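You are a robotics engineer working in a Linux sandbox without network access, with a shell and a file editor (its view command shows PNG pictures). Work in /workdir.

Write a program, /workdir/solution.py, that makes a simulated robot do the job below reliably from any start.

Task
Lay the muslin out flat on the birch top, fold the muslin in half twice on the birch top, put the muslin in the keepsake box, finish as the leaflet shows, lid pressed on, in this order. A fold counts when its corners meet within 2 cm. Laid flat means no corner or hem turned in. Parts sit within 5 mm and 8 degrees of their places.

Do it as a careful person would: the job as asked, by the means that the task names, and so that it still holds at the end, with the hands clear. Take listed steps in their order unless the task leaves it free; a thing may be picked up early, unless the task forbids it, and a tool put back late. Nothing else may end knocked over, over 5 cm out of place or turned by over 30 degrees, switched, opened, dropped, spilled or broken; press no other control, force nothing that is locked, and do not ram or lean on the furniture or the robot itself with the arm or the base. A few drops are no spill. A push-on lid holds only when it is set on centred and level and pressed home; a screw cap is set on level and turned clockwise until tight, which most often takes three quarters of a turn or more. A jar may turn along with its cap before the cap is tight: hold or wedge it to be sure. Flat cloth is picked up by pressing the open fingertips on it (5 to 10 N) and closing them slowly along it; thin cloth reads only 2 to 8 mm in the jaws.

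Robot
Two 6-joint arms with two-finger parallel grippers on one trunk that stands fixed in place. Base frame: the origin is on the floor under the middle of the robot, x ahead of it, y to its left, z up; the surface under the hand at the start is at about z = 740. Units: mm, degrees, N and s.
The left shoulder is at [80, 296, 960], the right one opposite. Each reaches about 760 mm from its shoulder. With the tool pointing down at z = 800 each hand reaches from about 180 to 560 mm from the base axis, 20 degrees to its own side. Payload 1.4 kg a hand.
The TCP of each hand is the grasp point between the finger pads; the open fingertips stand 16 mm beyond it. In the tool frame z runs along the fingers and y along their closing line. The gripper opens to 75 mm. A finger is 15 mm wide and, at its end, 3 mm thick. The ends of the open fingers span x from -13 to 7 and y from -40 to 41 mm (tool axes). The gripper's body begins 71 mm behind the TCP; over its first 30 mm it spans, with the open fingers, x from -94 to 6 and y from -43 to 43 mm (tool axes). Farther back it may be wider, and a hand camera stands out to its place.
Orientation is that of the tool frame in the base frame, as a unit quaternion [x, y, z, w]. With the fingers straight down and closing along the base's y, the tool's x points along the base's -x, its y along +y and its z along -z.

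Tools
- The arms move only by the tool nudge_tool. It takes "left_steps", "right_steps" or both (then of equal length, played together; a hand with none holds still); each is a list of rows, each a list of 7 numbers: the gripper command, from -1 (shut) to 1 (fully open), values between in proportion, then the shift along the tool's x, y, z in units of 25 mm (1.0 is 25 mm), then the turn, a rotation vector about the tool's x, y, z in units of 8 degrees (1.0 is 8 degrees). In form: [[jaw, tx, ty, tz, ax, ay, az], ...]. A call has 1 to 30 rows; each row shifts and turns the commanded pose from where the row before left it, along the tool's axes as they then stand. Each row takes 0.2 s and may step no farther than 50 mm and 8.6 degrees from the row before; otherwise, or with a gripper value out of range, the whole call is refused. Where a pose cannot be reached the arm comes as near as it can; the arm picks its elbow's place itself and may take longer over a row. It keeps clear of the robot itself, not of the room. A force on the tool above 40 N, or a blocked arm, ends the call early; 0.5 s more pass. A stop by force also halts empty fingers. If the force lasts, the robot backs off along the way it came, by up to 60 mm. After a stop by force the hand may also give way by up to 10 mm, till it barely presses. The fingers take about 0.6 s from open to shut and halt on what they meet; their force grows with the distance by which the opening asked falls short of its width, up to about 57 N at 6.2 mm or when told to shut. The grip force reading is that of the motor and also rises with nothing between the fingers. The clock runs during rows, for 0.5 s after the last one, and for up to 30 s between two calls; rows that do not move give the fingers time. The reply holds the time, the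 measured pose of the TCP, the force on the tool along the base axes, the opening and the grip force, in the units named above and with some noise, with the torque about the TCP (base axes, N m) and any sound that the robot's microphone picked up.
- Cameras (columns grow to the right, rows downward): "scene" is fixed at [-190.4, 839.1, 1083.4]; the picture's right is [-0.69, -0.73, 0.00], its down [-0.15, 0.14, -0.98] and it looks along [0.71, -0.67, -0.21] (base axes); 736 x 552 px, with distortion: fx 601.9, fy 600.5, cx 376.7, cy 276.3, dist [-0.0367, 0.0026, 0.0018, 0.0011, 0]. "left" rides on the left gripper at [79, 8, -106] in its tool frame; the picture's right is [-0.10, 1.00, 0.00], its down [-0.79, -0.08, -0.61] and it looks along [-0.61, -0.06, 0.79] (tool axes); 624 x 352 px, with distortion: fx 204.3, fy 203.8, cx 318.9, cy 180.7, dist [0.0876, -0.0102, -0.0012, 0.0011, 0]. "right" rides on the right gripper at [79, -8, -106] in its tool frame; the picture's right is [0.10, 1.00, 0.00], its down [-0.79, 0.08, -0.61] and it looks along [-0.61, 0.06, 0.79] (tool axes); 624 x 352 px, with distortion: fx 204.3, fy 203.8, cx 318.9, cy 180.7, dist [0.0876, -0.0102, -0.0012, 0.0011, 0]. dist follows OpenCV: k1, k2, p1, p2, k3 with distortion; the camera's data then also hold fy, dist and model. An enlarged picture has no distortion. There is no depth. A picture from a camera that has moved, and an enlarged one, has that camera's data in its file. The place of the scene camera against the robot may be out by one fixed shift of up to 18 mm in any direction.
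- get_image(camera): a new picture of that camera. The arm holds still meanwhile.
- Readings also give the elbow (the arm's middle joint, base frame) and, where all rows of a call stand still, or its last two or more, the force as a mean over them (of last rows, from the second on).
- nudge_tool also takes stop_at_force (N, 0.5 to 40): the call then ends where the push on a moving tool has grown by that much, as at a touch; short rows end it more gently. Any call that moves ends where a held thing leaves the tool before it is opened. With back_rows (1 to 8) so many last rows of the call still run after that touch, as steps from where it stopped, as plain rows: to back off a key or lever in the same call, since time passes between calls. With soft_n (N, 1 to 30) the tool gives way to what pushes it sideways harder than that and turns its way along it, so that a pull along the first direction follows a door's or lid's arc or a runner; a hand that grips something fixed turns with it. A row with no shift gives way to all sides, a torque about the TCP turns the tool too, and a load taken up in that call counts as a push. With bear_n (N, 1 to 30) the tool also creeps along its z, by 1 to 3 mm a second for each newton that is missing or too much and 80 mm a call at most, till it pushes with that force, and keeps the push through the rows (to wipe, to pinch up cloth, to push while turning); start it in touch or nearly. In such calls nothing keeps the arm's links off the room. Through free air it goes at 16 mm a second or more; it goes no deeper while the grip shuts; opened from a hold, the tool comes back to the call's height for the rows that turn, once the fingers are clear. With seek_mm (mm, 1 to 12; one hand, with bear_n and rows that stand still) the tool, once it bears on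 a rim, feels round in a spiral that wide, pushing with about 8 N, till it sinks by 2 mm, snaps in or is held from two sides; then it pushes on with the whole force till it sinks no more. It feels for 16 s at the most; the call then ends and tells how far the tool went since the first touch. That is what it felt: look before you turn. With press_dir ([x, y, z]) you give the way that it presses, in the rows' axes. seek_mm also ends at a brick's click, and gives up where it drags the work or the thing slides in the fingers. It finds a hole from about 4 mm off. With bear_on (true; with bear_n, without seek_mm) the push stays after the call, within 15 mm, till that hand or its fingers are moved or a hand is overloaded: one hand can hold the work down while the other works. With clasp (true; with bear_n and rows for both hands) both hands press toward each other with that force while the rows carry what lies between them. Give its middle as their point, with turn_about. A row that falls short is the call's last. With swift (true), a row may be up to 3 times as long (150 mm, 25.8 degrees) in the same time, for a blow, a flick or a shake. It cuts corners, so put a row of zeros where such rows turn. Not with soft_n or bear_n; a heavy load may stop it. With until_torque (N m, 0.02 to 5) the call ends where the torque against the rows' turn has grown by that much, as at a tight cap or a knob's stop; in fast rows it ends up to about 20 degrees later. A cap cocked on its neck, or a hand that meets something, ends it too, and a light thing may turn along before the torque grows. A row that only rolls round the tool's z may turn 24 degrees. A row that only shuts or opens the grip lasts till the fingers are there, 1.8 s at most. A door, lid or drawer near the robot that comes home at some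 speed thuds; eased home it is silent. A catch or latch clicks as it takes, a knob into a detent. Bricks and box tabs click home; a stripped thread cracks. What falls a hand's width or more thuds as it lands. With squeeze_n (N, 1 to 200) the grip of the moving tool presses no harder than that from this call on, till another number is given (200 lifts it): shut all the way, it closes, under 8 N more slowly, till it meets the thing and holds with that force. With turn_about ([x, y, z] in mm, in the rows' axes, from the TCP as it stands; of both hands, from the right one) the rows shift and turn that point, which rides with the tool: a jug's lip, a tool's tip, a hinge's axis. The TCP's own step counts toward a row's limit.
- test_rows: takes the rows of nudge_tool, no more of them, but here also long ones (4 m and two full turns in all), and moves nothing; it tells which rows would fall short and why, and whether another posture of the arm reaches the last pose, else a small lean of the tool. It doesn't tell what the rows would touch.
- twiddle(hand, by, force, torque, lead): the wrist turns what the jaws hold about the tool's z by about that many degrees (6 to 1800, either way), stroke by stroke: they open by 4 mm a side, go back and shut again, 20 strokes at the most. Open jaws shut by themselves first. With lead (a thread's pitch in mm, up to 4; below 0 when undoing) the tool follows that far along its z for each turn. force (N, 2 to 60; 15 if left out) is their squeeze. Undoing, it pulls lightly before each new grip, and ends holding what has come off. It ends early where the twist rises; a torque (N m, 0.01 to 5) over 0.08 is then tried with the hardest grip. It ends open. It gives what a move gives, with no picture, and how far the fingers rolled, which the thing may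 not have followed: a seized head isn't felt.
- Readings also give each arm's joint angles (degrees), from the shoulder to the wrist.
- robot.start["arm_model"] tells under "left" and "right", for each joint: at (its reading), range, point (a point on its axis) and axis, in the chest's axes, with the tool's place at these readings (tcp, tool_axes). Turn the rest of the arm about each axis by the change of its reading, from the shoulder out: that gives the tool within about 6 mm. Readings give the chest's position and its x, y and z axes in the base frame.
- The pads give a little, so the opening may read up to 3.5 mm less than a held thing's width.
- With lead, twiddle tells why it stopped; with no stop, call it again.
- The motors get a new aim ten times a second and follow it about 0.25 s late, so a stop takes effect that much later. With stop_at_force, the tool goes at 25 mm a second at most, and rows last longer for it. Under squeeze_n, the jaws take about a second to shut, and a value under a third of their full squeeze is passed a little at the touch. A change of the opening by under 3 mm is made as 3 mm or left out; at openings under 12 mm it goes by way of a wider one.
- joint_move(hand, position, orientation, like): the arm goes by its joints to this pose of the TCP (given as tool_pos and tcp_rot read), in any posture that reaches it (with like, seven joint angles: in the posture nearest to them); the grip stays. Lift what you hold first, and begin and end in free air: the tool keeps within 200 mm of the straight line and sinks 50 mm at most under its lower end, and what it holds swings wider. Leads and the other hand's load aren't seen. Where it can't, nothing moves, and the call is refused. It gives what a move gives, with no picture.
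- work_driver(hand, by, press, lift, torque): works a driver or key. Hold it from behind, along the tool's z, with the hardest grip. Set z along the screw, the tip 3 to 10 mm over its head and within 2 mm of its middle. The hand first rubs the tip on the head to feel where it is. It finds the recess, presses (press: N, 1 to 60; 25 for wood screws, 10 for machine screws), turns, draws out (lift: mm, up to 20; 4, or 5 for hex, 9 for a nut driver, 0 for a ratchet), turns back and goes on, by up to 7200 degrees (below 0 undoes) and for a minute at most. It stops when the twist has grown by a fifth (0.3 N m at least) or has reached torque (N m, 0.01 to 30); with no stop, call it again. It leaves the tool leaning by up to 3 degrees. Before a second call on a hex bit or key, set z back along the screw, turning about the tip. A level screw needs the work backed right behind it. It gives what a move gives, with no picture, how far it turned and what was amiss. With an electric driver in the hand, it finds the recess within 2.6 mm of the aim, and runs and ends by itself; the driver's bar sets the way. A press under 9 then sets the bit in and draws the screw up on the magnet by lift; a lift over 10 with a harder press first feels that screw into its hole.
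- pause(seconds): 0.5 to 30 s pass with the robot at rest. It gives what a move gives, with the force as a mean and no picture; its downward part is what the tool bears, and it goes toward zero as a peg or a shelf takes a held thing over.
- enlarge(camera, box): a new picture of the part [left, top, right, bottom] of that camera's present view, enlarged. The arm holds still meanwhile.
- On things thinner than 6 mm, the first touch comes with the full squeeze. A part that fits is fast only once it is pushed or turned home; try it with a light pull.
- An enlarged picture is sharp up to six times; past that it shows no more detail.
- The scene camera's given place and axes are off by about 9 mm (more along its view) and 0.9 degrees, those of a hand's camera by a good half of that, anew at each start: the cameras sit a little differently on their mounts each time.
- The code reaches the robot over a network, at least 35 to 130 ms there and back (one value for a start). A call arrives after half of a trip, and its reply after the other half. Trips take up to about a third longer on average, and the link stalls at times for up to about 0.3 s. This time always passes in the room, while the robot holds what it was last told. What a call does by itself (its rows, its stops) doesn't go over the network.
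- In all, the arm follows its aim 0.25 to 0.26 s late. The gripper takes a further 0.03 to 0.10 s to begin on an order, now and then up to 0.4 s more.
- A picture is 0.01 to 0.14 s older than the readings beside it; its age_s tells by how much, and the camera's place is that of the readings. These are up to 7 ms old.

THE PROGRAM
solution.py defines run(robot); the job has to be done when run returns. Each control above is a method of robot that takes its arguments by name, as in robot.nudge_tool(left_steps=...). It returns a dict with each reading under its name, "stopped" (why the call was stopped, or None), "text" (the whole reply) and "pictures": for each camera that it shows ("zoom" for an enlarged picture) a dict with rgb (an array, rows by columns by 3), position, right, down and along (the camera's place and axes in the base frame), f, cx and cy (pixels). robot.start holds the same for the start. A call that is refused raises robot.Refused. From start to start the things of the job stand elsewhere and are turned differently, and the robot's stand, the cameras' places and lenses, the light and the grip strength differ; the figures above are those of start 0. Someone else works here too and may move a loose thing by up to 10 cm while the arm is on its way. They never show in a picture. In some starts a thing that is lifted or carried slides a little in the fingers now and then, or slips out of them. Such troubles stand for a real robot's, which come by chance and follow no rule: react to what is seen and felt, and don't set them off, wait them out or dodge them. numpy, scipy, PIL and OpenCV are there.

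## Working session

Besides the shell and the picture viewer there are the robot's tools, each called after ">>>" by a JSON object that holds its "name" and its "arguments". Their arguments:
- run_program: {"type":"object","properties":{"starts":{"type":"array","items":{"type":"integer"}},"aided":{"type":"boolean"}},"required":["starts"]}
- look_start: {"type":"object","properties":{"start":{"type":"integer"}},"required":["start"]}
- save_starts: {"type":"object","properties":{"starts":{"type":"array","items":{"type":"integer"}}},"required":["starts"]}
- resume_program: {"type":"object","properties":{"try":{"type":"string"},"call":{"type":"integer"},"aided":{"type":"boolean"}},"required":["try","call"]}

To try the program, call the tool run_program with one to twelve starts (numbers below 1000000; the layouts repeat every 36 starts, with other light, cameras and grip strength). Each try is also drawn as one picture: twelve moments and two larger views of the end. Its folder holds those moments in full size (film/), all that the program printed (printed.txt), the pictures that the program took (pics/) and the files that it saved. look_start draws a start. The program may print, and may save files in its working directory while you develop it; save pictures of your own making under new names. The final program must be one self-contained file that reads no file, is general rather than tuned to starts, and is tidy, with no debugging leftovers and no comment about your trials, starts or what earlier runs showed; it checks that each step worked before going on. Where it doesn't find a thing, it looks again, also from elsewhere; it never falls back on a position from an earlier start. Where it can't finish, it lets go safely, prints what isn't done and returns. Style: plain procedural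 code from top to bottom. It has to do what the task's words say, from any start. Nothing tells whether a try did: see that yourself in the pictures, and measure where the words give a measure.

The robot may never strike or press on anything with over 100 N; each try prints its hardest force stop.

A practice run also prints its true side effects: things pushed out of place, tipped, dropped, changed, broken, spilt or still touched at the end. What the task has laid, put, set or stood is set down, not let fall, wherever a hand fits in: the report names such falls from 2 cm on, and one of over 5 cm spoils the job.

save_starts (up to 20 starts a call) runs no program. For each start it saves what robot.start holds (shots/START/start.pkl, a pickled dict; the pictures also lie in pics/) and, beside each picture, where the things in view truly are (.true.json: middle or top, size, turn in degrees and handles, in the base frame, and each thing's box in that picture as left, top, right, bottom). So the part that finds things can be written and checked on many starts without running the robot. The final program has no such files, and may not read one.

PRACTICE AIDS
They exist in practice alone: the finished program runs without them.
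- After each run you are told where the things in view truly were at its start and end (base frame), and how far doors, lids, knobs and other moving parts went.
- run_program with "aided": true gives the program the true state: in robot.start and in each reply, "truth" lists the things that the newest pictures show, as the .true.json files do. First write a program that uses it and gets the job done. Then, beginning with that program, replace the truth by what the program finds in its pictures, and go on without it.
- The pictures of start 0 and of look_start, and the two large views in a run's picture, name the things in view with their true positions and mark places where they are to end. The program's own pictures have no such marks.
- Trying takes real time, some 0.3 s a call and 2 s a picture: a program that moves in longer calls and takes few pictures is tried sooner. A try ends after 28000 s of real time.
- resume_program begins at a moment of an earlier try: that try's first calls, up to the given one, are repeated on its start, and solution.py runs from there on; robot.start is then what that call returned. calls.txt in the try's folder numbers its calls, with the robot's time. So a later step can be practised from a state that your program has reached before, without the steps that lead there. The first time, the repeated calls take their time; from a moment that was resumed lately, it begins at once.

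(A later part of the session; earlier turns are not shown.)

```bash
cd /workdir; cat src/p3_cloth.py
```

```text
# ---------------------------------------------------------------- room for the hands

MUSLIN = 271.
HAND_BODY = np.array([[-44, 0, z] + 50 * heading(a) for a in range(0, 360, 30) for z in (-71, -120, -166)]
                     + [[x, y, z] for x in (55, 100) for y in (-28, 28) for z in (-95, -125)])
FINGER_PROFILE = [(6, -70), (6, 16), (-5, 16), (-39, -24), (-55, -35), (-94, -46)]
FINGER = np.vstack([np.linspace([a[0], 0, a[1]], [b[0], 0, b[1]], 9) for a, b in zip(FINGER_PROFILE, FINGER_PROFILE[1:])])
BLOCKS = [('box', (101 * x, 101 * y, 35), (4 + 100 * abs(y), 4 + 100 * abs(x), 35)) for x, y in ((1, 0), (-1, 0), (0, 1), (0, -1))]
BLOCKS += [(name, (0, 0, SIZE[name][2] / 2), np.divide(SIZE[name], 2)) for name in ('lid', 'tray', 'tin', 'brick')]


def clear(pose, width=56, margin=10, taken=None):
    """Whether a hand in that pose stays off the wall, the leaflets and all things but the one to be taken."""
    points = placed(np.vstack([HAND_BODY, FINGER + (width / 2 + 2) * Y, FINGER - (width / 2 + 2) * Y]), pose)
    ahead, left, up = (points - STATE['home'][0]).T
    if np.any((left < margin - 812 + 34 * (up > 170)) | (ahead > 265 + up / 2) & (abs(left + 220) > 195)):
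        return False
    return not any(np.all(abs((points - THINGS[name][0]) @ THINGS[name][1] - middle) < np.add(half, margin), 1).any()
                   for name, middle, half in BLOCKS if name != taken and name in THINGS)


def apart(poses):
    left, right = (placed(np.vstack([HAND_BODY, [[0, -30, FINGERTIP], [0, 30, FINGERTIP]]]), poses[hand]) for hand in HANDS)
    return np.linalg.norm(left[:, None] - right, axis=-1).min() > 45


def lane(forward=0., left=0., z=TABLE):
    """A point of the free lane between box and lid, measured from the middle of its near end."""
    return at_height(STATE['lane'] + [forward, left, 0], z)


# ---------------------------------------------------------------- seeing the muslin

def muslin_outline(views, middle):
    """Points 2 mm apart round the part of the table that some view shows green and none shows bare."""
    grid = ground(middle, (640, 840), TABLE + 2, 1.5)
    pixels = [project(view, grid) for view in views]
    green, wood = (np.any([sample(colour(view, name), at) > 0 for view, at in zip(views, pixels)], 0)
                   for name in ('green', 'wood'))
    mask = cv2.morphologyEx(np.uint8(green & ~wood), cv2.MORPH_OPEN, np.ones((3, 3), np.uint8))
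    contours = cv2.findContours(mask, cv2.RETR_EXTERNAL, cv2.CHAIN_APPROX_NONE)[0]
    if not contours or max(map(cv2.contourArea, contours)) < 1500:
        return None
    cells = max(contours, key=cv2.contourArea)[:, 0]
    points = grid[cells[:, 1], cells[:, 0], :2]
    points = (points + np.roll(points, 1, 0) + np.roll(points, -1, 0)) / 3
    run = np.r_[0, np.cumsum(distance(points[1:], points[:-1]))]
    along = np.arange(0, run[-1], 2)
    return np.stack([np.interp(along, run, points[:, 0]), np.interp(along, run, points[:, 1]), 0 * along + TABLE], 1)


def see_muslin():
    for height, aside in ((1020, 150), (1100, 260)):
        move_both({hand: leaning(hand, lane(120, aside * SIDE[hand], height), downward(-80 * SIDE[hand], 12))
                   for hand in HANDS}, jaw=75, rest=2)
        views = [picture(hand) for hand in HANDS]
        edge = muslin_outline(views, lane(120))
        if edge is not None:
            grid = ground(lane(300), (200, 500), TABLE + 5, 5.)
            pink = np.any([sample(colour(view, 'pink'), project(view, grid)) > 0 for view in views], 0)
            STATE['shirt'] = grid[cv2.erode(np.uint8(pink), np.ones((2, 2), np.uint8)) > 0]
            return views, edge
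    raise RuntimeError('the muslin is not to be seen')


def spread(edge):
    """The share of the muslin's area that its outline covers."""
    return cv2.contourArea(np.float32(edge[:, :2])) / MUSLIN ** 2


def filled(edge, grid):
    """Which points of the grid lie within the outline."""
    cells = (edge - grid[0, 0])[:, 1::-1] / (grid[1, 0, 0] - grid[0, 0, 0])
    return cv2.fillPoly(np.zeros(grid.shape[:2], np.uint8), [np.int32(cells + .5)], 1)


def tips(views, edge):
    """The outline's tips: place, way inward, and doubt that it is a free corner, which is sharp and unshaded."""
    def angles(steps):
        a, b = ((np.roll(edge, s, 0) - edge)[:, :2] @ [1, 1j] for s in (steps, -steps))
        return np.degrees(np.angle(a / b)) % 360, np.angle(a / abs(a) + b / abs(b), deg=True)

    (wide, inward), (fine, _) = angles(15), angles(5)
    if np.mean(wide) > 180:
        wide, fine = 360 - wide, 360 - fine
    sharpest = np.min([np.roll(wide + fine, s) for s in range(-12, 13)], 0)
    grid = ground(edge.mean(0), (460, 460), TABLE + 2, 2.)
    inside = grid[cv2.erode(filled(edge, grid), np.ones((5, 5), np.uint8)) > 0]
    levels = [sample(view['rgb'][..., 1], project(view, inside)) for view in views]
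    light = np.min([level / (np.percentile(level, 70) + .01) for level in levels], 0)
    found = []
    for i in np.nonzero((wide + fine == sharpest) & (wide < 140))[0]:
        shade = 1 - np.percentile(np.r_[light[distance(inside, edge[i]) < 40], 1], 5)
        doubt = max(wide[i] - 95, 0) / 20 + max(fine[i] - 120, 0) / 30 + 3 * np.clip(shade - .1, 0, .5)
        found.append((edge[i], heading(inward[i]), doubt))
    return found


def rectangle(edge, about=0.):
    """The pose, with a yaw near that given, and the length and width of the rectangle that encloses the outline."""
    middle, size, yaw = cv2.minAreaRect(np.float32(edge[:, :2]))
    size = np.array(size if abs(wrap(yaw - about, 180)) < 45 else size[::-1])
    return (at_height(middle, TABLE), turn((about + wrap(yaw - about, 90)) * Z)), size


def corners(edge, about=0., part=.9):
    """Where the outline's sides, taken along that part of their length, would meet: place, way inward, and shortfall."""
    pose, size = rectangle(edge, about)
    local, found = ((edge - pose[0]) @ pose[1])[:, :2], {}
    for end in (-1, 1):
        for hand in HANDS:
            depth, sides = .5 - local * [end, SIDE[hand]] / size, []
            for across, along in (depth.T, depth.T[::-1]):
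                line = cv2.fitLine(np.float32(local[(across < .25) & (along > .1) & (along < part)]), cv2.DIST_L1, 0, .01, .01).ravel()
                sides.append(np.cross([*line[2:], 1], [*(line[2:] + line[:2]), 1]))
            meeting = np.cross(*sides)
            point, inward = placed([*meeting[:2] / meeting[2], 0], pose), -unit(pose[1] @ [end, SIDE[hand], 0])
            found[end, hand] = point, inward, np.min((edge - point) @ inward)
    return found


def is_square(edge):
    size = rectangle(edge)[1]
    return spread(edge) > .85 and size.min() > MUSLIN - 20 and size.max() < MUSLIN + 25


def stands_up(view, spot, shade):
    """Whether a corner at that spot stands up, which puts its inner face in shade."""
    grid = ground(spot, (90, 90), TABLE + 2, 1.)
    pixels = project(view, grid)
    green = cv2.erode(np.uint8(sample(colour(view, 'green'), pixels) > 0), np.ones((5, 5), np.uint8)) > 0
    level, near = sample(view['rgb'][..., 1], pixels), green & (distance(grid, spot) < 30)
    return near.sum() > 100 and np.percentile(level[near], 3) < shade * np.median(level[green])


def hem_rolled(views, edge):
    """Whether the muslin lies about square but its near hem stands up or lies on top, which throws a dark band along it."""
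    (_, rotation), (length, width) = rectangle(edge)
    if not (length > 180 and 245 < width < 295 and spread(edge) * MUSLIN ** 2 > .86 * length * width and rotation[0, 0] > .94):
        return False
    found = corners(edge)
    left, right = (found[-1, hand][0] for hand in HANDS)
    grid = np.linspace(left, right, 30)[2:-2, None] + np.outer(range(2, 70, 2), unit(np.cross(left - right, Z))) + 2 * Z
    levels = np.array([sample(view['rgb'][..., 1], project(view, grid)) for view in views])
    band = np.median(np.min(levels[..., :-5].min(-1) / (levels[..., -5:].mean(-1) + .01), 0))
    short = np.mean([distance(found[-1, hand][0], found[1, hand][0]) for hand in HANDS]) < MUSLIN - 9
    return band < (.85 if short else .77)


def flaw(edge):
    """By about how much the muslin falls short of the full square with four sharp corners."""
    gaps = [gap - limit for part, limit in ((.9, 10.5), (.35, 9.5)) for _, _, gap in corners(edge, 0, part).values()]
    return max(*gaps, 170 * (.97 - spread(edge)))


# ---------------------------------------------------------------- handling the muslin

LAY = [(70, 296), (45, 294), (22, 290), (8, 284), (0, 278), (0, 274), (0, 272), (0, 272), (0, 272), (25, 265),
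       (50, 258), (78, 249), (106, 236), (135, 217), (163, 192), (191, 162), (219, 131), (247, 99), (275, 68)]
LEAN = 30.
SCOOPS = (1.4, .2, 2.6, -.8)                        # by how many degrees the outer finger is dipped for a pinch at a hem
MISSES = {hand: [0, 1.5, 2.2, 2.7] for hand in HANDS}
LOOKS = iter(range(60))                             # the looks that may be spent on flattening, over the whole job
UNCURL = [(6, 20, 15), (28, 42, 35), (60, 60, 58), (94, 75, 75), (60, 58, 60), (30, 38, 45), (4, 18, 40)]
UNROLL = [(0, 30, 8), (15, 52, 20), (40, 70, 30), (70, 72, 40), (95, 58, 40),
          (70, 72, 40), (40, 68, 35), (15, 56, 30), (-2, 46, 30), (-12, 40, 30)]
FIRST_FOLD = [(0, 151), (12, 143), (30, 137), (50, 131), (70, 124), (90, 115), (110, 103),
              (130, 88), (150, 69), (170, 47), (186, 27)]


def pinch_pose(hand, spot, yaw, pitch, roll=0):
    rotation = downward(yaw, pitch, roll)
    pose = spot - rotation @ [np.clip(pitch, -5, 5), 0, FINGERTIP], rotation
    fits = reachable(hand, pose, 5) and reachable(hand, (pose[0] + 25 * Z, rotation), 2) and clear(pose)
    off_shirt = all(np.all(distance(STATE['shirt'], spot + run * rotation[:, 1]) > 22) for run in (-20, 0, 20))
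    return pose if fits and off_shirt else None


def scoop(hand):
    """The dip that has served this hand best."""
    return SCOOPS[np.argmin(MISSES[hand])]


def corner_pinch(hand, tip, yaw, pitch, depth):
    """The pose in which one finger lands inside that tip and the other, a little lower, beyond its edge."""
    point, inward = tip[:2]
    side = np.sign(heading(yaw + 90) @ inward)
    return pinch_pose(hand, point + 20 * inward + (depth - 14) * side * heading(yaw + 90), yaw, pitch, scoop(hand) * side)


def facing_poses(pose_for, axis=90.):
    """Of the poses that pose_for(hand, yaw, pitch) offers, those in which the hands best face each other."""
    options = {}
    for hand in HANDS:
        tries = [(2 * splay ** 2 + pitch ** 2, pose_for(hand, axis - 90 - 88 * SIDE[hand] + splay, pitch))
                 for splay in (-45, -30, -15, 0, 15, 30, 45) for pitch in range(8, 45, 6)]
        options[hand] = [option for option in tries if option[1]]
    pairs = [(a + b, {'left': left, 'right': right}) for a, left in options['left'] for b, right in options['right']]
    return next((poses for _, poses in sorted(pairs, key=lambda pair: pair[0]) if apart(poses)), None)


def pair_poses(ends, depth):
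    return facing_poses(lambda hand, yaw, pitch: corner_pinch(hand, ends[hand], yaw, pitch, depth),
                        bearing(ends['left'][0] - ends['right'][0]))


def single_pose(hand, spot, inward, dip=0):
    """The most upright pose with the fingers' ends at that spot, closing about along inward, with the outer one dipped."""
    tries = [(splay, pitch, flip) for splay in (0, -15, 15, -30, 30) for pitch in range(-16, 41, 8) for flip in (-90, 90)]
    for splay, pitch, flip in sorted(tries, key=lambda option: 9 * option[0] ** 2 + option[1] ** 2):
        yaw = bearing(inward) + flip + splay
        pose = abs(wrap(yaw - azimuth(hand, spot))) < 100 and pinch_pose(hand, spot, yaw, pitch, -dip * flip / 90)
        if pose:
            return pose
    return None


def holding(hand):
    return JAW[hand] == 0 and opening(hand) > .5


def lift(hands, height, **options):
    return move_both({hand: raised(hand, aimed(hand), height) for hand in hands}, **options)


def press_down(poses):
    """Lowers the hands onto the table at these poses, and keeps them true to them until they press on it."""
    heights = []
    while len(heights) < 4 or len(heights) < 11 and np.any(np.subtract(heights[-4], heights[-1]) > 2):
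        aims = {}
        for hand, pose in poses.items():
            position, rotation = corrected(hand, pose)
            aims[hand] = at_height(position, max(aimed(hand)[0][2] - 9, where(hand)[0][2] - 16)), rotation
        move_both(aims, step=6)
        heights.append([where(hand)[0][2] for hand in poses])


def close_on_cloth(hands, top_only):
    """Shuts the fingers in their smallest steps, which gathers all layers, or in one, which gathers the top one."""
    steps = [0] if top_only else [*np.linspace(38, 12, 9)[1:], 0]
    JAW.update(dict.fromkeys(hands, 0.))
    send({hand: [[step / 37.5 - 1, 0, 0, 0, 0, 0, 0] for step in steps] for hand in hands})


def pinch(poses, top_only=False, weight=0):
    """Presses the open fingertips on the cloth and closes them along it. True if every hand holds some.

    With a weight, the outcome counts for or against the dip that each hand has used.
    """
    near = {hand: (position + 14 * Z, rotation) for hand, (position, rotation) in poses.items()}
    move_both({hand: raised(hand, pose, 100) for hand, pose in poses.items()}, jaw=38)
    if move_both(near, step=25):
        home_in(near, 2, 2)
        aims = {hand: aimed(hand) for hand in poses}
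        press_down(poses)
        close_on_cloth(poses, top_only)
        move_both(aims, step=12)
        for hand in poses:
            used = np.argmin(MISSES[hand])
            MISSES[hand][used] = max(MISSES[hand][used] + weight * (-.4 if holding(hand) else 1), 0)
    if all(map(holding, poses)):
        return True
    grip(poses, 45)
    lift(poses, 110, step=30)
    return False


def let_go(hands, away):
    """Opens the fingers a little and draws them off the cloth that way and up."""
    grip(hands, 30)
    paths = {}
    for hand in hands:
        position, rotation = aimed(hand)
        room = next((run for run in range(25, 0, -5) if reachable(hand, (position + run * away + 26 * Z, rotation))), 0)
        paths[hand] = [leaning(hand, position + min(run, room) * away + rise * Z, rotation)
                       for run, rise in ((8, 6), (16, 14), (22, 26), (25, 45), (25, 75), (25, 110))]
    play(paths)


def abreast(middle, half, lean=0., axis=90.):
    """Poses of the hands facing each other across middle, with the fingers leant forward as far as they can be."""
    poses, least = {}, int(np.clip(max((120 - half) * .55, (295 - middle[0]) * .35), 8, 42))
    for hand in HANDS:
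        point, yaw = middle + SIDE[hand] * half * heading(axis), axis - 90 - 85 * SIDE[hand]
        tries = ((point, turn(-angle * heading(axis)) @ downward(yaw, pitch)) for angle in np.linspace(lean, 0, 12)
                 for pitch in range(least, least + (23 if point[2] < 800 and not lean else 1), 2))
        poses[hand] = (next((pose for pose in tries if reachable(hand, pose, 5)), None)
                       or leaning(hand, point, downward(yaw, least)))
    return poses


def glide(poses, **options):
    return play({hand: [pair[hand] for pair in poses] for hand in HANDS}, **options)


def span():
    return distance(where('left')[0], where('right')[0])


def hang(tension):
    """Lifts the muslin and draws the hands apart until it is taut between them. Gives half of their distance."""
    lift(HANDS, 45)
    first = {hand: aimed(hand) for hand in HANDS}
    start, axis = (first['left'][0] + first['right'][0]) / 2, bearing(first['left'][0] - first['right'][0])
    half, end, poses = min(span() / 2, 120), lane(215, 0, TABLE + 292), []
    last = abreast(end, half)
    for part in np.linspace(0, 1, 11)[1:]:
        middle = at_height(start + part * (end - start), start[2] + part ** .6 * (end[2] - start[2]))
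        poses.append({hand: leaning(hand, middle + SIDE[hand] * half * heading(axis + part * (90 - axis)),
                                    between(first[hand], last[hand], part)[1]) for hand in HANDS})
    glide(poses, rest=1)
    lag = min(2 * half - span(), 0)
    while half < 136 and 2 * half - span() < tension + lag and all(map(holding, HANDS)):
        half += 5
        move_both(abreast(end, half))
    return span() / 2


def lay(half):
    """Lets the hanging muslin down while the hands draw it toward the robot, so that its lower hem trails."""
    glide([abreast(lane(335 - run, 0, TABLE + z), half, LEAN * np.clip((run - 100) / 120, 0, 1)) for run, z in LAY])
    poses = abreast(lane(39, 0, TABLE + 44), half - 4, LEAN)
    move_both(poses, step=15)
    home_in(poses, 4, 1)
    let_go(HANDS, -X)


def corner_pairs(views, edge):
    """Pairs of tips, each with the doubt that they are neighbouring corners, and the way from the muslin to them."""
    found = tips(views, edge)
    for left, right in ((a, b) for a in found for b in found if a[0][1] > b[0][1] and 70 < distance(a[0], b[0]) < 300):
        normal = np.cross(unit(left[0] - right[0]), Z)
        across = (edge - left[0]) @ normal
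        doubt = left[2] + right[2] + min(across.max(), -across.min()) / 30 + min(abs(distance(left[0], right[0]) - 262) / 35, 2.5)
        yield doubt, {'left': left, 'right': right}, bearing(-np.sign(across.mean()) * normal)


def drop_in_lane(hand):
    """Carries what one hand holds of the muslin over the lane and lets it down there."""
    rotation = downward(-40 * SIDE[hand])
    lift([hand], 150)
    move(hand, *(leaning(hand, lane(x, y * SIDE[hand], z), rotation)
                 for x, y, z in ((200, 0, 1080), (220, -30, 1020), (160, 20, 900), (60, 70, 790))), step=30)
    let_go([hand], 0 * X)


def nearer_hand(point):
    """The hand on that point's side of the lane; the other one is moved out of its way."""
    hand = HANDS[int(point[1] < lane()[1])]
    park(HANDS[hand == 'left'])
    return hand


def fetch_muslin(views, edge, dice, depth):
    """Takes the muslin by one tip and brings it into the lane."""
    for point, inward, _ in sorted(tips(views, edge), key=lambda tip: tip[2] + distance(tip[0], lane(130)) / 100 + dice()):
        hand = nearer_hand(point)
        pose = single_pose(hand, point + (8 + depth) * inward, inward, scoop(hand))
        if pose:
            return pinch({hand: pose}, True) and drop_in_lane(hand)
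    raise RuntimeError('the muslin lies out of reach')


def shake_out(edge, poses, top_only=False):
    """Hangs the muslin between the hands and lays it down again. True if both hands kept their hold."""
    if not pinch(poses, top_only, spread(edge) > .45):
        return False
    half = hang(8 if is_square(edge) else 12)
    held = [hand for hand in HANDS if holding(hand)]
    if len(held) == 2:
        lay(half)
    elif held:
        park(HANDS[held[0] == 'left'], jaw=75)
        drop_in_lane(held[0])
    return len(held) == 2


def leant_out(hand, ends, rotation, inward, lean):
    """The pose with the fingers' ends there, leant against inward by that angle or as far as the arm allows."""
    tries = (turn(angle * np.cross(inward, Z)) @ rotation for angle in np.linspace(lean, 0, 20))
    poses = [(ends - axes @ [0, 0, FINGERTIP], axes) for axes in tries]
    fitting = (pose for pose in poses if reachable(hand, pose, 8) and clear(pose, 0)
               and forearm_reach(hand, pose) < STATE['home'][0][0] + 255)
    return next(fitting, None) or leaning(hand, *poses[-1])


def uncurl(hand, end, point, inward, gap):
    """Takes a near (-1) or far (1) corner by its faces, if it stands up or lies on top, and bends it back until it is flat."""
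    tries = (pinch_pose(hand, point + 1.15 * gap * inward, bearing(inward) + 90 * SIDE[hand], pitch, -5 * SIDE[hand])
             for pitch in (-6, 2, 10, 18, 26, 34))
    pose = next(filter(None, tries), None)
    if not pose:
        return
    near = pose[0] + 16 * Z, pose[1]
    if move(hand, raised(hand, pose, 70), near, jaw=min(56 + gap, 75), step=30):
        home_in({hand: near}, 2, 2)
        press_down({hand: pose})
        shift(hand, 13 * Z, step=9)
        grip([hand], 0)
    if holding(hand):
        start = at_height(placed(FINGERTIP * Z, where(hand)), TABLE)
        poses = [leant_out(hand, start + run * inward + z * Z, pose[1], inward, lean) for run, z, lean in UNCURL]
        move(hand, *poses[:4], step=18, rest=2)
        move(hand, *poses[4:], step=18)
        home_in({hand: poses[-1]}, 3, 1)
        let_go([hand], -inward * (end < 0))
    else:
        lift([hand], 90, jaw=45)


def catch_hem(poses, inward, height):
    """Sweeps the inner fingers out to the outer ones, that high above the table, and shuts them on the hem between."""
    near = {hand: (position + 16 * Z, rotation) for hand, (position, rotation) in poses.items()}
    move_both({hand: raised(hand, pose, 80) for hand, pose in poses.items()}, jaw=60)
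    if not move_both(near, step=25):
        return
    home_in(near, 2, 2)
    press_down(poses)
    hover = {hand: (where(hand)[0] + height * Z, where(hand)[1]) for hand in poses}
    lift(poses, 13 + height, step=9)
    home_in(hover, 2)
    for width in (47, 33, 20):
        move_both({hand: corrected(hand, (position - (30 - width / 2) * inward, rotation), 1)
                   for hand, (position, rotation) in hover.items()}, jaw=width, step=8)
    grip(poses, 0)


def unroll_hem(edge):
    """Takes the near hem by its faces with both hands, and bends it back until it is flat."""
    ends = {hand: corners(edge)[-1, hand][0] for hand in HANDS}
    across = unit(ends['left'] - ends['right'])
    inward, axis = np.cross(across, Z), bearing(across)
    poses = facing_poses(lambda hand, yaw, pitch: pinch_pose(hand, ends[hand] + 22 * inward - 20 * SIDE[hand] * across,
                                                             yaw, pitch, 3 * SIDE[hand]), axis)
    if not poses:
        return
    catch_hem(poses, inward, 4.5)
    if not all(map(holding, HANDS)):
        catch_hem({hand: poses[hand] for hand in HANDS if not holding(hand)}, inward, 1)
    if any(map(holding, HANDS)):
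        middle, half = at_height(sum(where(hand)[0] for hand in HANDS) / 2, TABLE), span() / 2 + 4
        poses = [abreast(middle + run * inward + z * Z, half, lean, axis) for run, z, lean in UNROLL]
        glide(poses[:5], rest=2)
        glide(poses[5:])
        let_go(HANDS, -X)
    else:
        lift(HANDS, 90, jaw=45)


def drag_muslin(way, width=66):
    """Presses both fingers on the muslin and slides all its layers along a way of spots, each with its turn."""
    options = [(yaw, pitch) for yaw in range(-120, 91, 5) for pitch in (8, -6, -20, 20)]
    for yaw, pitch in sorted(options, key=lambda option: abs(option[0] + way[-1][1] / 2 + 65) + 2 * abs(option[1] - 8)):
        poses = [pinch_pose('left', spot, yaw + angle, pitch) for spot, angle in way]
        if all(poses):
            counts = [step_count(a, b, 18) for a, b in zip(poses, poses[1:])]
            path = poses[:1] + [between(a, b, (i + 1) / count) for a, b, count in zip(poses, poses[1:], counts) for i in range(count)]
            if all(reachable('left', pose) and clear(pose, width) for pose in path):
                break
    else:
        return False
    near = path[0][0] + 14 * Z, path[0][1]
    move('left', raised('left', near, 66), near, jaw=width)
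    home_in({'left': near}, 2)
    press_down({'left': path[0]})
    for pose in path + path[-1:] * 3:
        position, rotation = corrected('left', pose, 1)
        press = np.clip((distance(position, shoulder('left')) / 66) ** 2, 8, 24)    # the arm is stiffer close in
        move('left', (at_height(position, where('left')[0][2] - press), rotation), step=3.5)
        if pose is path[-1] and distance(where('left')[0], pose[0]) < 3:
            break
    lift(['left'], 80, step=20)
    return True


def twist_muslin(edge, angle):
    """Turns the muslin on the table, and draws it into the lane."""
    park('right')
    return drag_muslin([(rectangle(edge)[0][0], 0), (lane(150, 25), angle)])


def in_lane(edge):
    middle, rotation = rectangle(edge)[0]
    return np.all(abs(middle - lane(160)) < [45, 35, 1]) and abs(bearing(rotation[:, 0])) < 16


def open_further(views, edge, stuck, first, dice):
    """Shakes the muslin out by its likeliest pair of corners. The longer it has been stuck, the more else is tried."""
    depth, near_cost = 6 + 18 * (stuck % 4 in (1, 2) and spread(edge) < .57), 1.5 if first or stuck else 2.5
    options = sorted(corner_pairs(views, edge), key=lambda pair: pair[0] + abs(wrap(pair[2], 180)) / 90
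                     + near_cost * (abs(pair[2]) > 125) + dice() * min(stuck / 2, 3))
    for doubt, ends, side in options if stuck < 7 else []:
        poses = abs(wrap(side, 180)) < 85 and pair_poses(ends, depth)
        if poses:
            return shake_out(edge, poses, stuck % 2 == 1)
        if stuck and doubt < 3 and spread(edge) > .5 and 45 < abs(side) < 125 and twist_muslin(edge, -np.clip(side, -80, 80)):
            return False
    return fetch_muslin(views, edge, dice, depth)


def far_hem(edge):
    """The ends of the far hem as tips, drawn in along it where a corner is turned."""
    ends = {}
    for hand in HANDS:
        point, inward, gap = corners(edge)[1, hand]
        along = turn(45 * SIDE[hand] * Z) @ inward
        nearest = np.argmin(distance(edge, point + (14 + 1.4 * np.clip(gap - 6, 0, 20)) * along))
        ends[hand] = edge[nearest] - 14 * along, inward
    return ends


def uncurl_corners(views, edge):
    """Bends back the corners that are curled up. True if there were any."""
    curled = [(hand, end, point, inward, gap) for (end, hand), (point, inward, gap) in corners(edge).items()
              if gap > 8.5 and stands_up(views[(hand == 'left') == (end > 0)], point + gap * inward, .81 - .03 * end)]
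    for corner in curled:
        uncurl(*corner)
    return bool(curled)


def flatten(stuck=0):
    """Works on the muslin until it lies flat in the lane, and gives its outline then."""
    dice, best, spare, unrolled, uncurled = np.random.default_rng(stuck).random, 0, 0, False, 0
    for attempt, _ in enumerate(LOOKS):
        views, edge = see_muslin()
        flat = is_square(edge) and flaw(edge) <= np.clip(attempt / 3 - 2, 0, 8) + spare
        spare = max(spare, 3 * flat)
        if not unrolled and hem_rolled(views, edge):
            unroll_hem(edge)
            unrolled = True
        elif is_square(edge) and uncurled <= (spread(edge) > .95 and not flat) and uncurl_corners(views, edge):
            uncurled += 1
        elif flat and in_lane(edge):
            return edge
        else:
            gained = spread(edge) > best + .04 or stuck == 7 or is_square(edge)
            stuck, best = (stuck * (attempt == 0), spread(edge)) if gained else (stuck + 1, best - .03)
            poses = is_square(edge) and pair_poses(far_hem(edge), 8)
            if shake_out(edge, poses) if poses else open_further(views, edge, stuck, attempt < 2, dice):
                unrolled, uncurled, best = False, 0, best * (not poses)
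    raise RuntimeError('the muslin does not lie flat')


def middle_line(edge):
    """The middles of the muslin's left and right hem."""
    found = corners(edge)
    return {hand: (found[-1, hand][0] + found[1, hand][0]) / 2 for hand in HANDS}


def pinch_middle(edge):
    """Takes the muslin at both ends of its middle line. Gives those ends, or None.

    Where a hand has missed, the finger that has dragged the hem along is raised for the next try.
    """
    spots, dips = middle_line(edge), dict.fromkeys(HANDS, 0.)
    for _ in range(4):
        across = unit(spots['left'] - spots['right'])
        poses = facing_poses(lambda hand, yaw, pitch: pinch_pose(hand, spots[hand] - 14 * SIDE[hand] * across, yaw, pitch,
                                                                 -SIDE[hand] * dips[hand]), bearing(across))
        if poses and pinch(poses):
            return spots
        edge = see_muslin()[1]
        if not poses or not is_square(edge):
            break
        before, spots = spots, middle_line(edge)
        dips = {hand: dips[hand] + np.clip((spots[hand] - before[hand])[0] / 8, -1.2, 1.2) for hand in HANDS}
    return None


def fold_once(edge):
    """Lifts the muslin by its middle line, so that it hangs double, and lays it down. True if the hands kept hold."""
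    spots = pinch_middle(edge)
    if not spots:
        return False
    half, middle, axis = span() / 2 + 3, (spots['left'] + spots['right']) / 2, bearing(spots['left'] - spots['right'])
    move_both(abreast(middle + 60 * Z, half, 0, axis), step=25)
    glide([abreast(middle + part * (lane(230) - middle) + z * Z, half, part * LEAN, 90 + (1 - part) * (axis - 90))
           for part, z in ((0, 100), (.1, 135), (.4, 160), (.7, 165), (1, 165))], rest=2)
    glide([abreast(lane(230 - run, 0, TABLE + z), half, LEAN) for run, z in FIRST_FOLD])
    held = all(map(holding, HANDS))
    let_go(HANDS, -X)
    return held
```

```bash
cd /workdir; cat src/p5_brink.py src/p6_job.py
```

```text
# ---------------------------------------------------------------- folding at the table's edge

SCOOP_END = [(62, -8, 75), (52, -40, 75), (10, -40, 75), (9, -3, 75), (7, -1, 18)]
SCOOP_CORNER = [(66, -8, 75), (56, -43, 75), (6.5, -43, 75), (7.5, -33, 75), (10, -22, 75), (17, -12, 75), (19, -2, 75), (18, 0, 18)]
FOLD_UP = [(0, 16, 1), (.03, 31, 1), (.08, 47, .96), (.14, 61, .84), (.22, 74, .64), (.31, 84, .36), (.4, 91, .04), (.5, 94, -.3)]
HOLD = 80.                                          # how far from the first crease the strip's end is held
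FOLD_OVER = [(.58, 90, 26), (.66, 84, 34), (.74, 76, 43), (.82, 66, 51), (.89, 55, 57), (.95, 42, 57), (1, 24, 57)]
STOW_UP = [(0, 20, 1), (15, 60, .9), (35, 110, .75), (50, 170, .6), (60, 235, .5)]
STOW_DOWN = [(-28, 235, -25), (-33, 200, -33), (-33, 175, -35), (-22, 145, -35), (-2, 120, -35), (18, 95, -35), (38, 70, -33),
             (54, 50, -30), (62, 34, -26)]


def brink(along, out=0.):
    """A point at the table's left edge, or that far beyond it."""
    return placed([along, out, 0], STATE['brink'])


def find_brink():
    """Finds the table's left edge, where the light top gives way to the darker floor."""
    STATE['brink'] = STATE['home'][0] + [-145, 165, 0], turn(30 * Z)
    view = look('left', brink(110, -40), 20, 200)
    grid = ground((110, 0), (160, 120), 0, 1.)
    level = cv2.GaussianBlur(np.log(sample(view['rgb'][..., 1], project(view, placed(grid, STATE['brink']))) + .05), (0, 0), 1.5)
    points = grid[np.arange(len(grid)), np.argmin(np.gradient(level, axis=1), 1), :2]
    slope, offset = theilslopes(points[:, 1], points[:, 0], method='joint')[:2]
    if np.median(abs(points @ [-slope, 1] - offset)) > 3:
        raise RuntimeError("the table's edge was not found")
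    STATE['brink'] = brink(0, offset), turn((30 + bearing([1, slope])) * Z)


def watch_muslin(spot):
    """The left hand's views of the muslin from two sides of that spot, and its outline."""
    views = [look('left', np.maximum(spot, [TRUNK_FRONT + 130, 0, 0]), yaw, 190) for yaw in (-50, 30)]
    return views, muslin_outline(views, spot)


def folded(edge, folds, yaw, slack=22):
    """Whether the outline is that of the muslin folded in half so many times."""
    if edge is None:
        return False
    excess = rectangle(edge, yaw)[1] - [MUSLIN / 2, MUSLIN / folds]
    return np.all(abs(excess) < slack) and spread(edge) > .4 / folds


def creases(views, edge):
    """The area of the lines that show well within the outline, where a layer ends short or is turned back."""
    grid = ground(edge.mean(0), (340, 340), TABLE + 5, 1.)
    inner = cv2.distanceTransform(filled(edge, grid), cv2.DIST_L2, 5) > 12
    levels = [np.log(sample(view['rgb'][..., 1], project(view, grid)) + .05) for view in views]
    slopes = [np.hypot(*np.gradient(cv2.GaussianBlur(level, (0, 0), 1.5))) for level in levels]
    return np.sum(inner & (np.max(slopes, 0) > .017))


def draw_muslin(edge, folds, yaw, goal, goal_yaw):
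    """Drags the folded muslin, which faces about along yaw, till it faces along goal_yaw with its lead at the goal.

    The strip's lead is its left end, and the packet's is where the corners meet. It is reckoned from the opposite
    side, since what hangs over the table's edge looks shorter than it is.
    """
    lead = (0, 1) if folds == 1 else (1, -1)
    for attempt in range(8):
        if not folded(edge, folds, yaw, 35):
            break
        (middle, rotation), size = rectangle(edge, yaw)
        point = middle + rotation[:, :2] @ (([MUSLIN / 2 + 4, MUSLIN / folds + 8] - size / 2) * lead)
        yaw = bearing(rotation[:, 0])
        spin = wrap(goal_yaw - yaw)
        off = np.r_[((point - goal) @ STATE['brink'][1])[:2], spin]
        if np.all(abs(off) < np.multiply([12, 5, 7 * folds], 1 + attempt / 6)):
            return edge
        way = goal + turn(spin * Z) @ (middle - point) - middle
        if folds == 1:
            stops, spots = [(0 * X, 0), (way, spin)], np.outer([60, 30, 0], np.sign(way @ rotation[:, 1]) * rotation[:, 1])
        else:
            stops, spots = [(0 * X, 0), (min(way[0] + 20, 0) * X, 0), (way, spin)], np.outer([0, 20, 35], X)
        if not any(drag_muslin([(middle + run + turn(angle * Z) @ spot, angle) for run, angle in stops]) for spot in spots):
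            break
        edge, yaw = watch_muslin(middle + way)[1], yaw + spin
    return None


def swing_packet(edge, yaw, goal_yaw):
    """Turns the packet by drawing it round in an arc, with the fingers pressing its corners together. Gives its outline."""
    middle, rotation = rectangle(edge, yaw)[0]
    yaw = bearing(rotation[:, 0])
    for aside in (60, 100):
        pivot = middle + 60 * heading(yaw - 45) - aside * Y
        arc = [(pivot + 98 * heading(yaw - 45 + angle), angle) for angle in np.linspace(0, goal_yaw - yaw, 10)]
        if drag_muslin([(middle + 50 * heading(yaw - 45), 0)] + arc, 34):
            return watch_muslin(pivot + 48 * heading(goal_yaw - 45))[1]
    return None


def tipped(ends, lean, stance):
    """The left hand's pose with its fingers' ends there, leant to the right about the way that it faces."""
    yaw, pitch = stance[1:3]
    rotation = turn(lean * heading(yaw)) @ downward(yaw, pitch)
    return ends - rotation @ [0, 0, FINGERTIP], rotation


def scooping(spot, stance, out, z, width):
    """The leant pose, opened that wide, in which the lower finger's end is so far beyond and above that spot."""
    z = max(z, 16 + 75 * np.sin(np.radians(stance[3])))
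    position, rotation = tipped(spot + out * heading(stance[1] + 90) + z * Z, stance[3], stance)
    return position + width / 2 * np.sign(rotation[2, 1]) * rotation[:, 1], rotation


def choose_stance(depth, steps, way_on, wanted):
    """Where along the edge, and with what yaw, pitch and lean, the left hand can take an overhang and go on from it.

    The muslin's middle, which lies depth from the edge, must be clear of the trunk, and its side clear of the box.
    """
    options = [(along, yaw, pitch, lean) for along in range(55, 106, 10) for yaw in range(6, 31, 4)
               for pitch in range(0, 26, 5) for lean in (-56, -50, -42, -34)]
    for stance in sorted(options, key=lambda stance: np.linalg.norm(np.subtract(stance, wanted) / [15, 6, 10, 6])):
        along, yaw = stance[:2]
        poses = [scooping(brink(along), stance, *step) for step in steps]
        poses += [tipped(brink(along) - back * heading(yaw + 90) + z * Z, lean, stance) for back, z, lean in way_on]
        room = along + 2.7 * (yaw - 30) < 82 and (brink(along) - depth * heading(yaw + 90))[0] > TRUNK_FRONT + 40
        if room and all(reachable('left', pose, 4) for pose in poses):
            return stance
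    raise RuntimeError("the table's edge is out of reach")


def take_overhang(point, stance, steps):
    """Lifts the overhang on one finger, where the line through that point crosses the edge, and shuts the other on it."""
    out, beyond = heading(stance[1] + 90), STATE['brink'][1][:, 1]
    spot = point + (brink(0) - point) @ beyond / (out @ beyond) * out
    aside, below, *rise, shut = (scooping(spot, stance, *step) for step in steps)
    move('left', leaning('left', *tipped(spot + 45 * out + 50 * Z, .6 * stance[3], stance)), aside, below, jaw=75, step=20)
    home_in({'left': below}, 2)
    for pose in rise:
        move('left', corrected('left', pose, 1), step=8)
    for part in np.linspace(0, 1, 4)[1:]:
        move('left', corrected('left', between(rise[-1], shut, part), 1), jaw=75 + part * (steps[-1][2] - 75), step=6)
    grip(['left'], 0)
    if holding('left') and opening('left') < 8:
        return True
    grip(['left'], 30)
    shift('left', 50 * out + 30 * Z, step=15)
    lift(['left'], 70)
    return False


def strip_end(guess, axes, side):
    """Looks down on the strip's left (1) or right (-1) end. Gives the point that is to be held there, or to lie there."""
    edge = muslin_outline([picture('left')], guess)
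    if edge is None:
        return guess
    local = (edge - guess) @ axes
    beside = local[(abs(side * local[:, 1] + 25) < 15) & (abs(local[:, 0] + HOLD) < 25), 0]
    end = local[(abs(local[:, 0] + HOLD - 100) < 20) & (abs(local[:, 1]) < 25), 1]
    return guess + axes @ [np.median(beside) + HOLD, np.median(end), 0] if min(len(beside), len(end)) > 8 else guess


def strip_ends(edge, yaw):
    """The points of the strip's left and right end that lie on the line along which it is held."""
    found = corners(edge, yaw)
    return [found[-1, hand][0] + HOLD * unit(found[1, hand][0] - found[-1, hand][0]) for hand in HANDS]


def fold_again(edge):
    """Draws the strip's left end over the table's edge, takes it there, and turns it over onto the right end.

    Gives views of the muslin then, its outline, and the way that it faces.
    """
    stance = choose_stance(110, SCOOP_END, [(222 * part, z, lean) for part, z, lean in FOLD_OVER], (70, 26, 12, -52))
    along, yaw, pitch, lean = stance
    length = distance(*strip_ends(edge, 0))
    for _ in range(3):
        edge = draw_muslin(edge, 1, yaw / 2, brink(along, 31), yaw)
        if edge is None:
            break
        left, right = strip_ends(edge, yaw)
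        axes = turn((bearing(left - right) - 90) * Z)
        stance = along, bearing(axes[:, 0]), pitch, lean
        if take_overhang(left, stance, SCOOP_END):
            start = at_height(placed(FINGERTIP * Z, where('left')), TABLE)
            lap = np.array([(start - left) @ axes[:, 0], length - (start - right) @ axes[:, 1] - 6, 0])

            def arc(end, way):
                return [leaning('left', *tipped(start + part * (end + axes @ lap - start) + z * Z, angle, stance))
                        for part, z, angle in way]

            play({'left': arc(right, [(part, z, share * lean) for part, z, share in FOLD_UP] + FOLD_OVER[:3])}, rest=2)
            right = strip_end(right, axes, -1)
            poses = arc(right, FOLD_OVER[3:])
            play({'left': poses})
            home_in({'left': poses[-1]}, 1.5)
            let_go(['left'], -axes[:, 1])
            return *watch_muslin(right + 68 * axes[:, 1]), stance[1]
        edge = watch_muslin((left + right) / 2)[1]
    return [], None, yaw


def stow_muslin(edge, yaw):
    """Draws the packet's four corners over the table's edge, takes them together, and lays the packet in the box."""
    stance = choose_stance(56, SCOOP_CORNER, [(back, z, -45 * share) for back, z, share in STOW_UP], (55, 26, 12, -52))
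    facing = stance[1] + 135
    edge = swing_packet(edge, yaw, facing)
    for _ in range(3):
        edge = draw_muslin(edge, 2, facing, brink(stance[0], 48), facing)
        if edge is None:
            break
        corner, inward, _ = corners(edge, facing)[1, 'right']
        stance = stance[0], bearing(inward) + 90, *stance[2:]
        if take_overhang(corner, stance, SCOOP_CORNER):
            start = placed(FINGERTIP * Z, where('left'))
            play({'left': [leaning('left', *tipped(start + back * inward + z * Z, share * stance[3], stance))
                           for back, z, share in STOW_UP]}, rest=2)
            way = 0, bearing(THINGS['box'][1][:, 0]) + 45, 20
            poses = [leaning('left', *tipped(THINGS['box'][0] - 6 * heading(way[1]) + run * heading(way[1] + 90) + z * Z, lean, way))
                     for run, z, lean in STOW_DOWN]
            move('left', *poses, step=22)
            home_in({'left': poses[-1]}, 3, 2)
            held = holding('left')
            grip(['left'], 24)
            shift('left', 12 * heading(way[1] + 90) + 26 * Z, step=10)
            lift(['left'], 90, step=30)
            return held
        edge = watch_muslin(corner + 96 * inward)[1]
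    return False


# ---------------------------------------------------------------- the job

PARKED = np.array([160, 245, 0])                    # where the box stands meanwhile, from its own place


def slide_box(spot):
    """Draws the box along the table to that spot by its right wall."""
    for _ in range(4):
        find('left', 'box')
        position, rotation = THINGS['box'] = THINGS['box'][0], seat('lid')[1]
        if distance(position, spot) < 12 and abs(bearing(rotation[:, 0])) < 4:
            park('left')
            return
        far = distance(shoulder('left'), spot) > 450
        grasp = pitched('left', placed([-10, -102, 52], THINGS['box']), bearing(rotation[:, 0]), 12 * far)
        move('left', raised('left', grasp, 100), raised('left', grasp, 40), jaw=30)
        if lower('left', grasp) < 8:
            grip(['left'], 0)
            note_grasp('left', THINGS['box'])
            goal = hand_for((spot, np.eye(3)))
            move('left', corrected('left', goal, 1), step=15)
            home_in({'left': goal}, 3, 2)
            THINGS['box'] = upright((at_height(in_hand('left')[0], TABLE), in_hand('left')[1]))
            grip(['left'], 30)
        lift(['left'], 60)
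    raise RuntimeError('the box could not be moved')


def clear_lane():
    """Moves the lid to the right and the box to the left, which leaves room for the muslin between them."""
    home = STATE['home'][0]
    STATE['middle'] = np.array([max(home[0] - 25, 320), max(home[1] - 315, -20), TABLE])
    for name in ('tray', 'tin', 'brick'):
        find('right', name)
    x = max(home[0] - 65, 265)
    y = max([home[1] - 560] + [THINGS[name][0][1] + 148 for name in ('tin', 'brick') if THINGS[name][0][0] < x + 146])
    bring('lid', np.array([x, y, TABLE + 5]))
    tray_end = placed([[x, y, 0] for x in (-28, 28) for y in (-100, 100)], THINGS['tray'])[:, 1].max()
    STATE['lane'] = np.array([max(home[0] - 105, 255), max(home[1] - 225, tray_end + 170), TABLE])
    slide_box(home + PARKED)


def stowed():
    """Whether the muslin is seen to lie within the box."""
    find('left', 'box')
    views = [look('left', placed([-20, 0, 10], THINGS['box']), yaw, 190) for yaw in (-25, 15)]
    edge = muslin_outline(views, THINGS['box'][0])
    return edge is not None and np.all(over('box', edge, 8))


def retrieve_muslin():
    """Takes the muslin by its top layer, wherever it lies on the left side, and lets it down in the lane."""
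    for attempt in range(4):
        views = [look('left', spot, yaw, 190) for spot in (brink(80, -110), THINGS['box'][0]) for yaw in (-40, 25)]
        edge = muslin_outline(views, brink(80, -110))
        if edge is None or edge[:, 1].max() < lane(0, 260)[1]:
            return
        for point, inward, _ in sorted(tips(views, edge), key=lambda tip: tip[0][1] - tip[0][0]):
            pose = single_pose('left', point + (30 + 10 * attempt) * inward, inward)
            if pose:
                if pinch({'left': pose}, True):
                    drop_in_lane('left')
                break


def pack_muslin():
    """Lays the muslin flat, folds it twice and puts it in the box. A step that spoils it sends it back to the start."""
    for attempt in range(6):
        if not fold_once(flatten(min(attempt, 1))):
            continue
        views, edge = see_muslin()
        if not (folded(edge, 1, 0, 14) and rectangle(edge)[1][0] < 144 and creases(views, edge) < 170 + 40 * attempt):
            continue
        park('right')
        slide_box(STATE['home'][0] + PARKED)
        views, edge, yaw = fold_again(edge)
        if folded(edge, 2, yaw) and creases(views, edge) < 550 + 200 * attempt:
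            slide_box(STATE['home'][0] + PARKED)
            if stow_muslin(edge, yaw) and stowed():
                return
        retrieve_muslin()
    raise RuntimeError('the muslin could not be folded and put in the box')


def withdraw():
    """Sets down whatever a hand holds, and takes both hands clear."""
    for hand in HANDS:
        if JAW[hand] == 0 and opening(hand) > 8:
            lower(hand, (at_height(where(hand)[0], TABLE + FINGERTIP), where(hand)[1]))
        grip([hand], 75)
        lift([hand], 100)
        park(hand)


def run(robot):
    to_do = ['muslin', 'tray', 'tin', 'brick', 'lid']
    begin(robot)
    try:
        calibrate()
        STATE['home'] = THINGS['box']
        clear_lane()
        find_brink()
        pack_muslin()
        to_do.remove('muslin')
        slide_box(STATE['home'][0])
        while to_do:
            put_in_place(to_do[0])
            to_do.pop(0)
        print('Done: the muslin is folded, the box is packed and its lid is pressed on.')
    except (RuntimeError, robot.Refused) as trouble:
        print(f'Stopped, because {trouble}. Not in place: {", ".join(to_do) or "the box"}.')
        withdraw()
```

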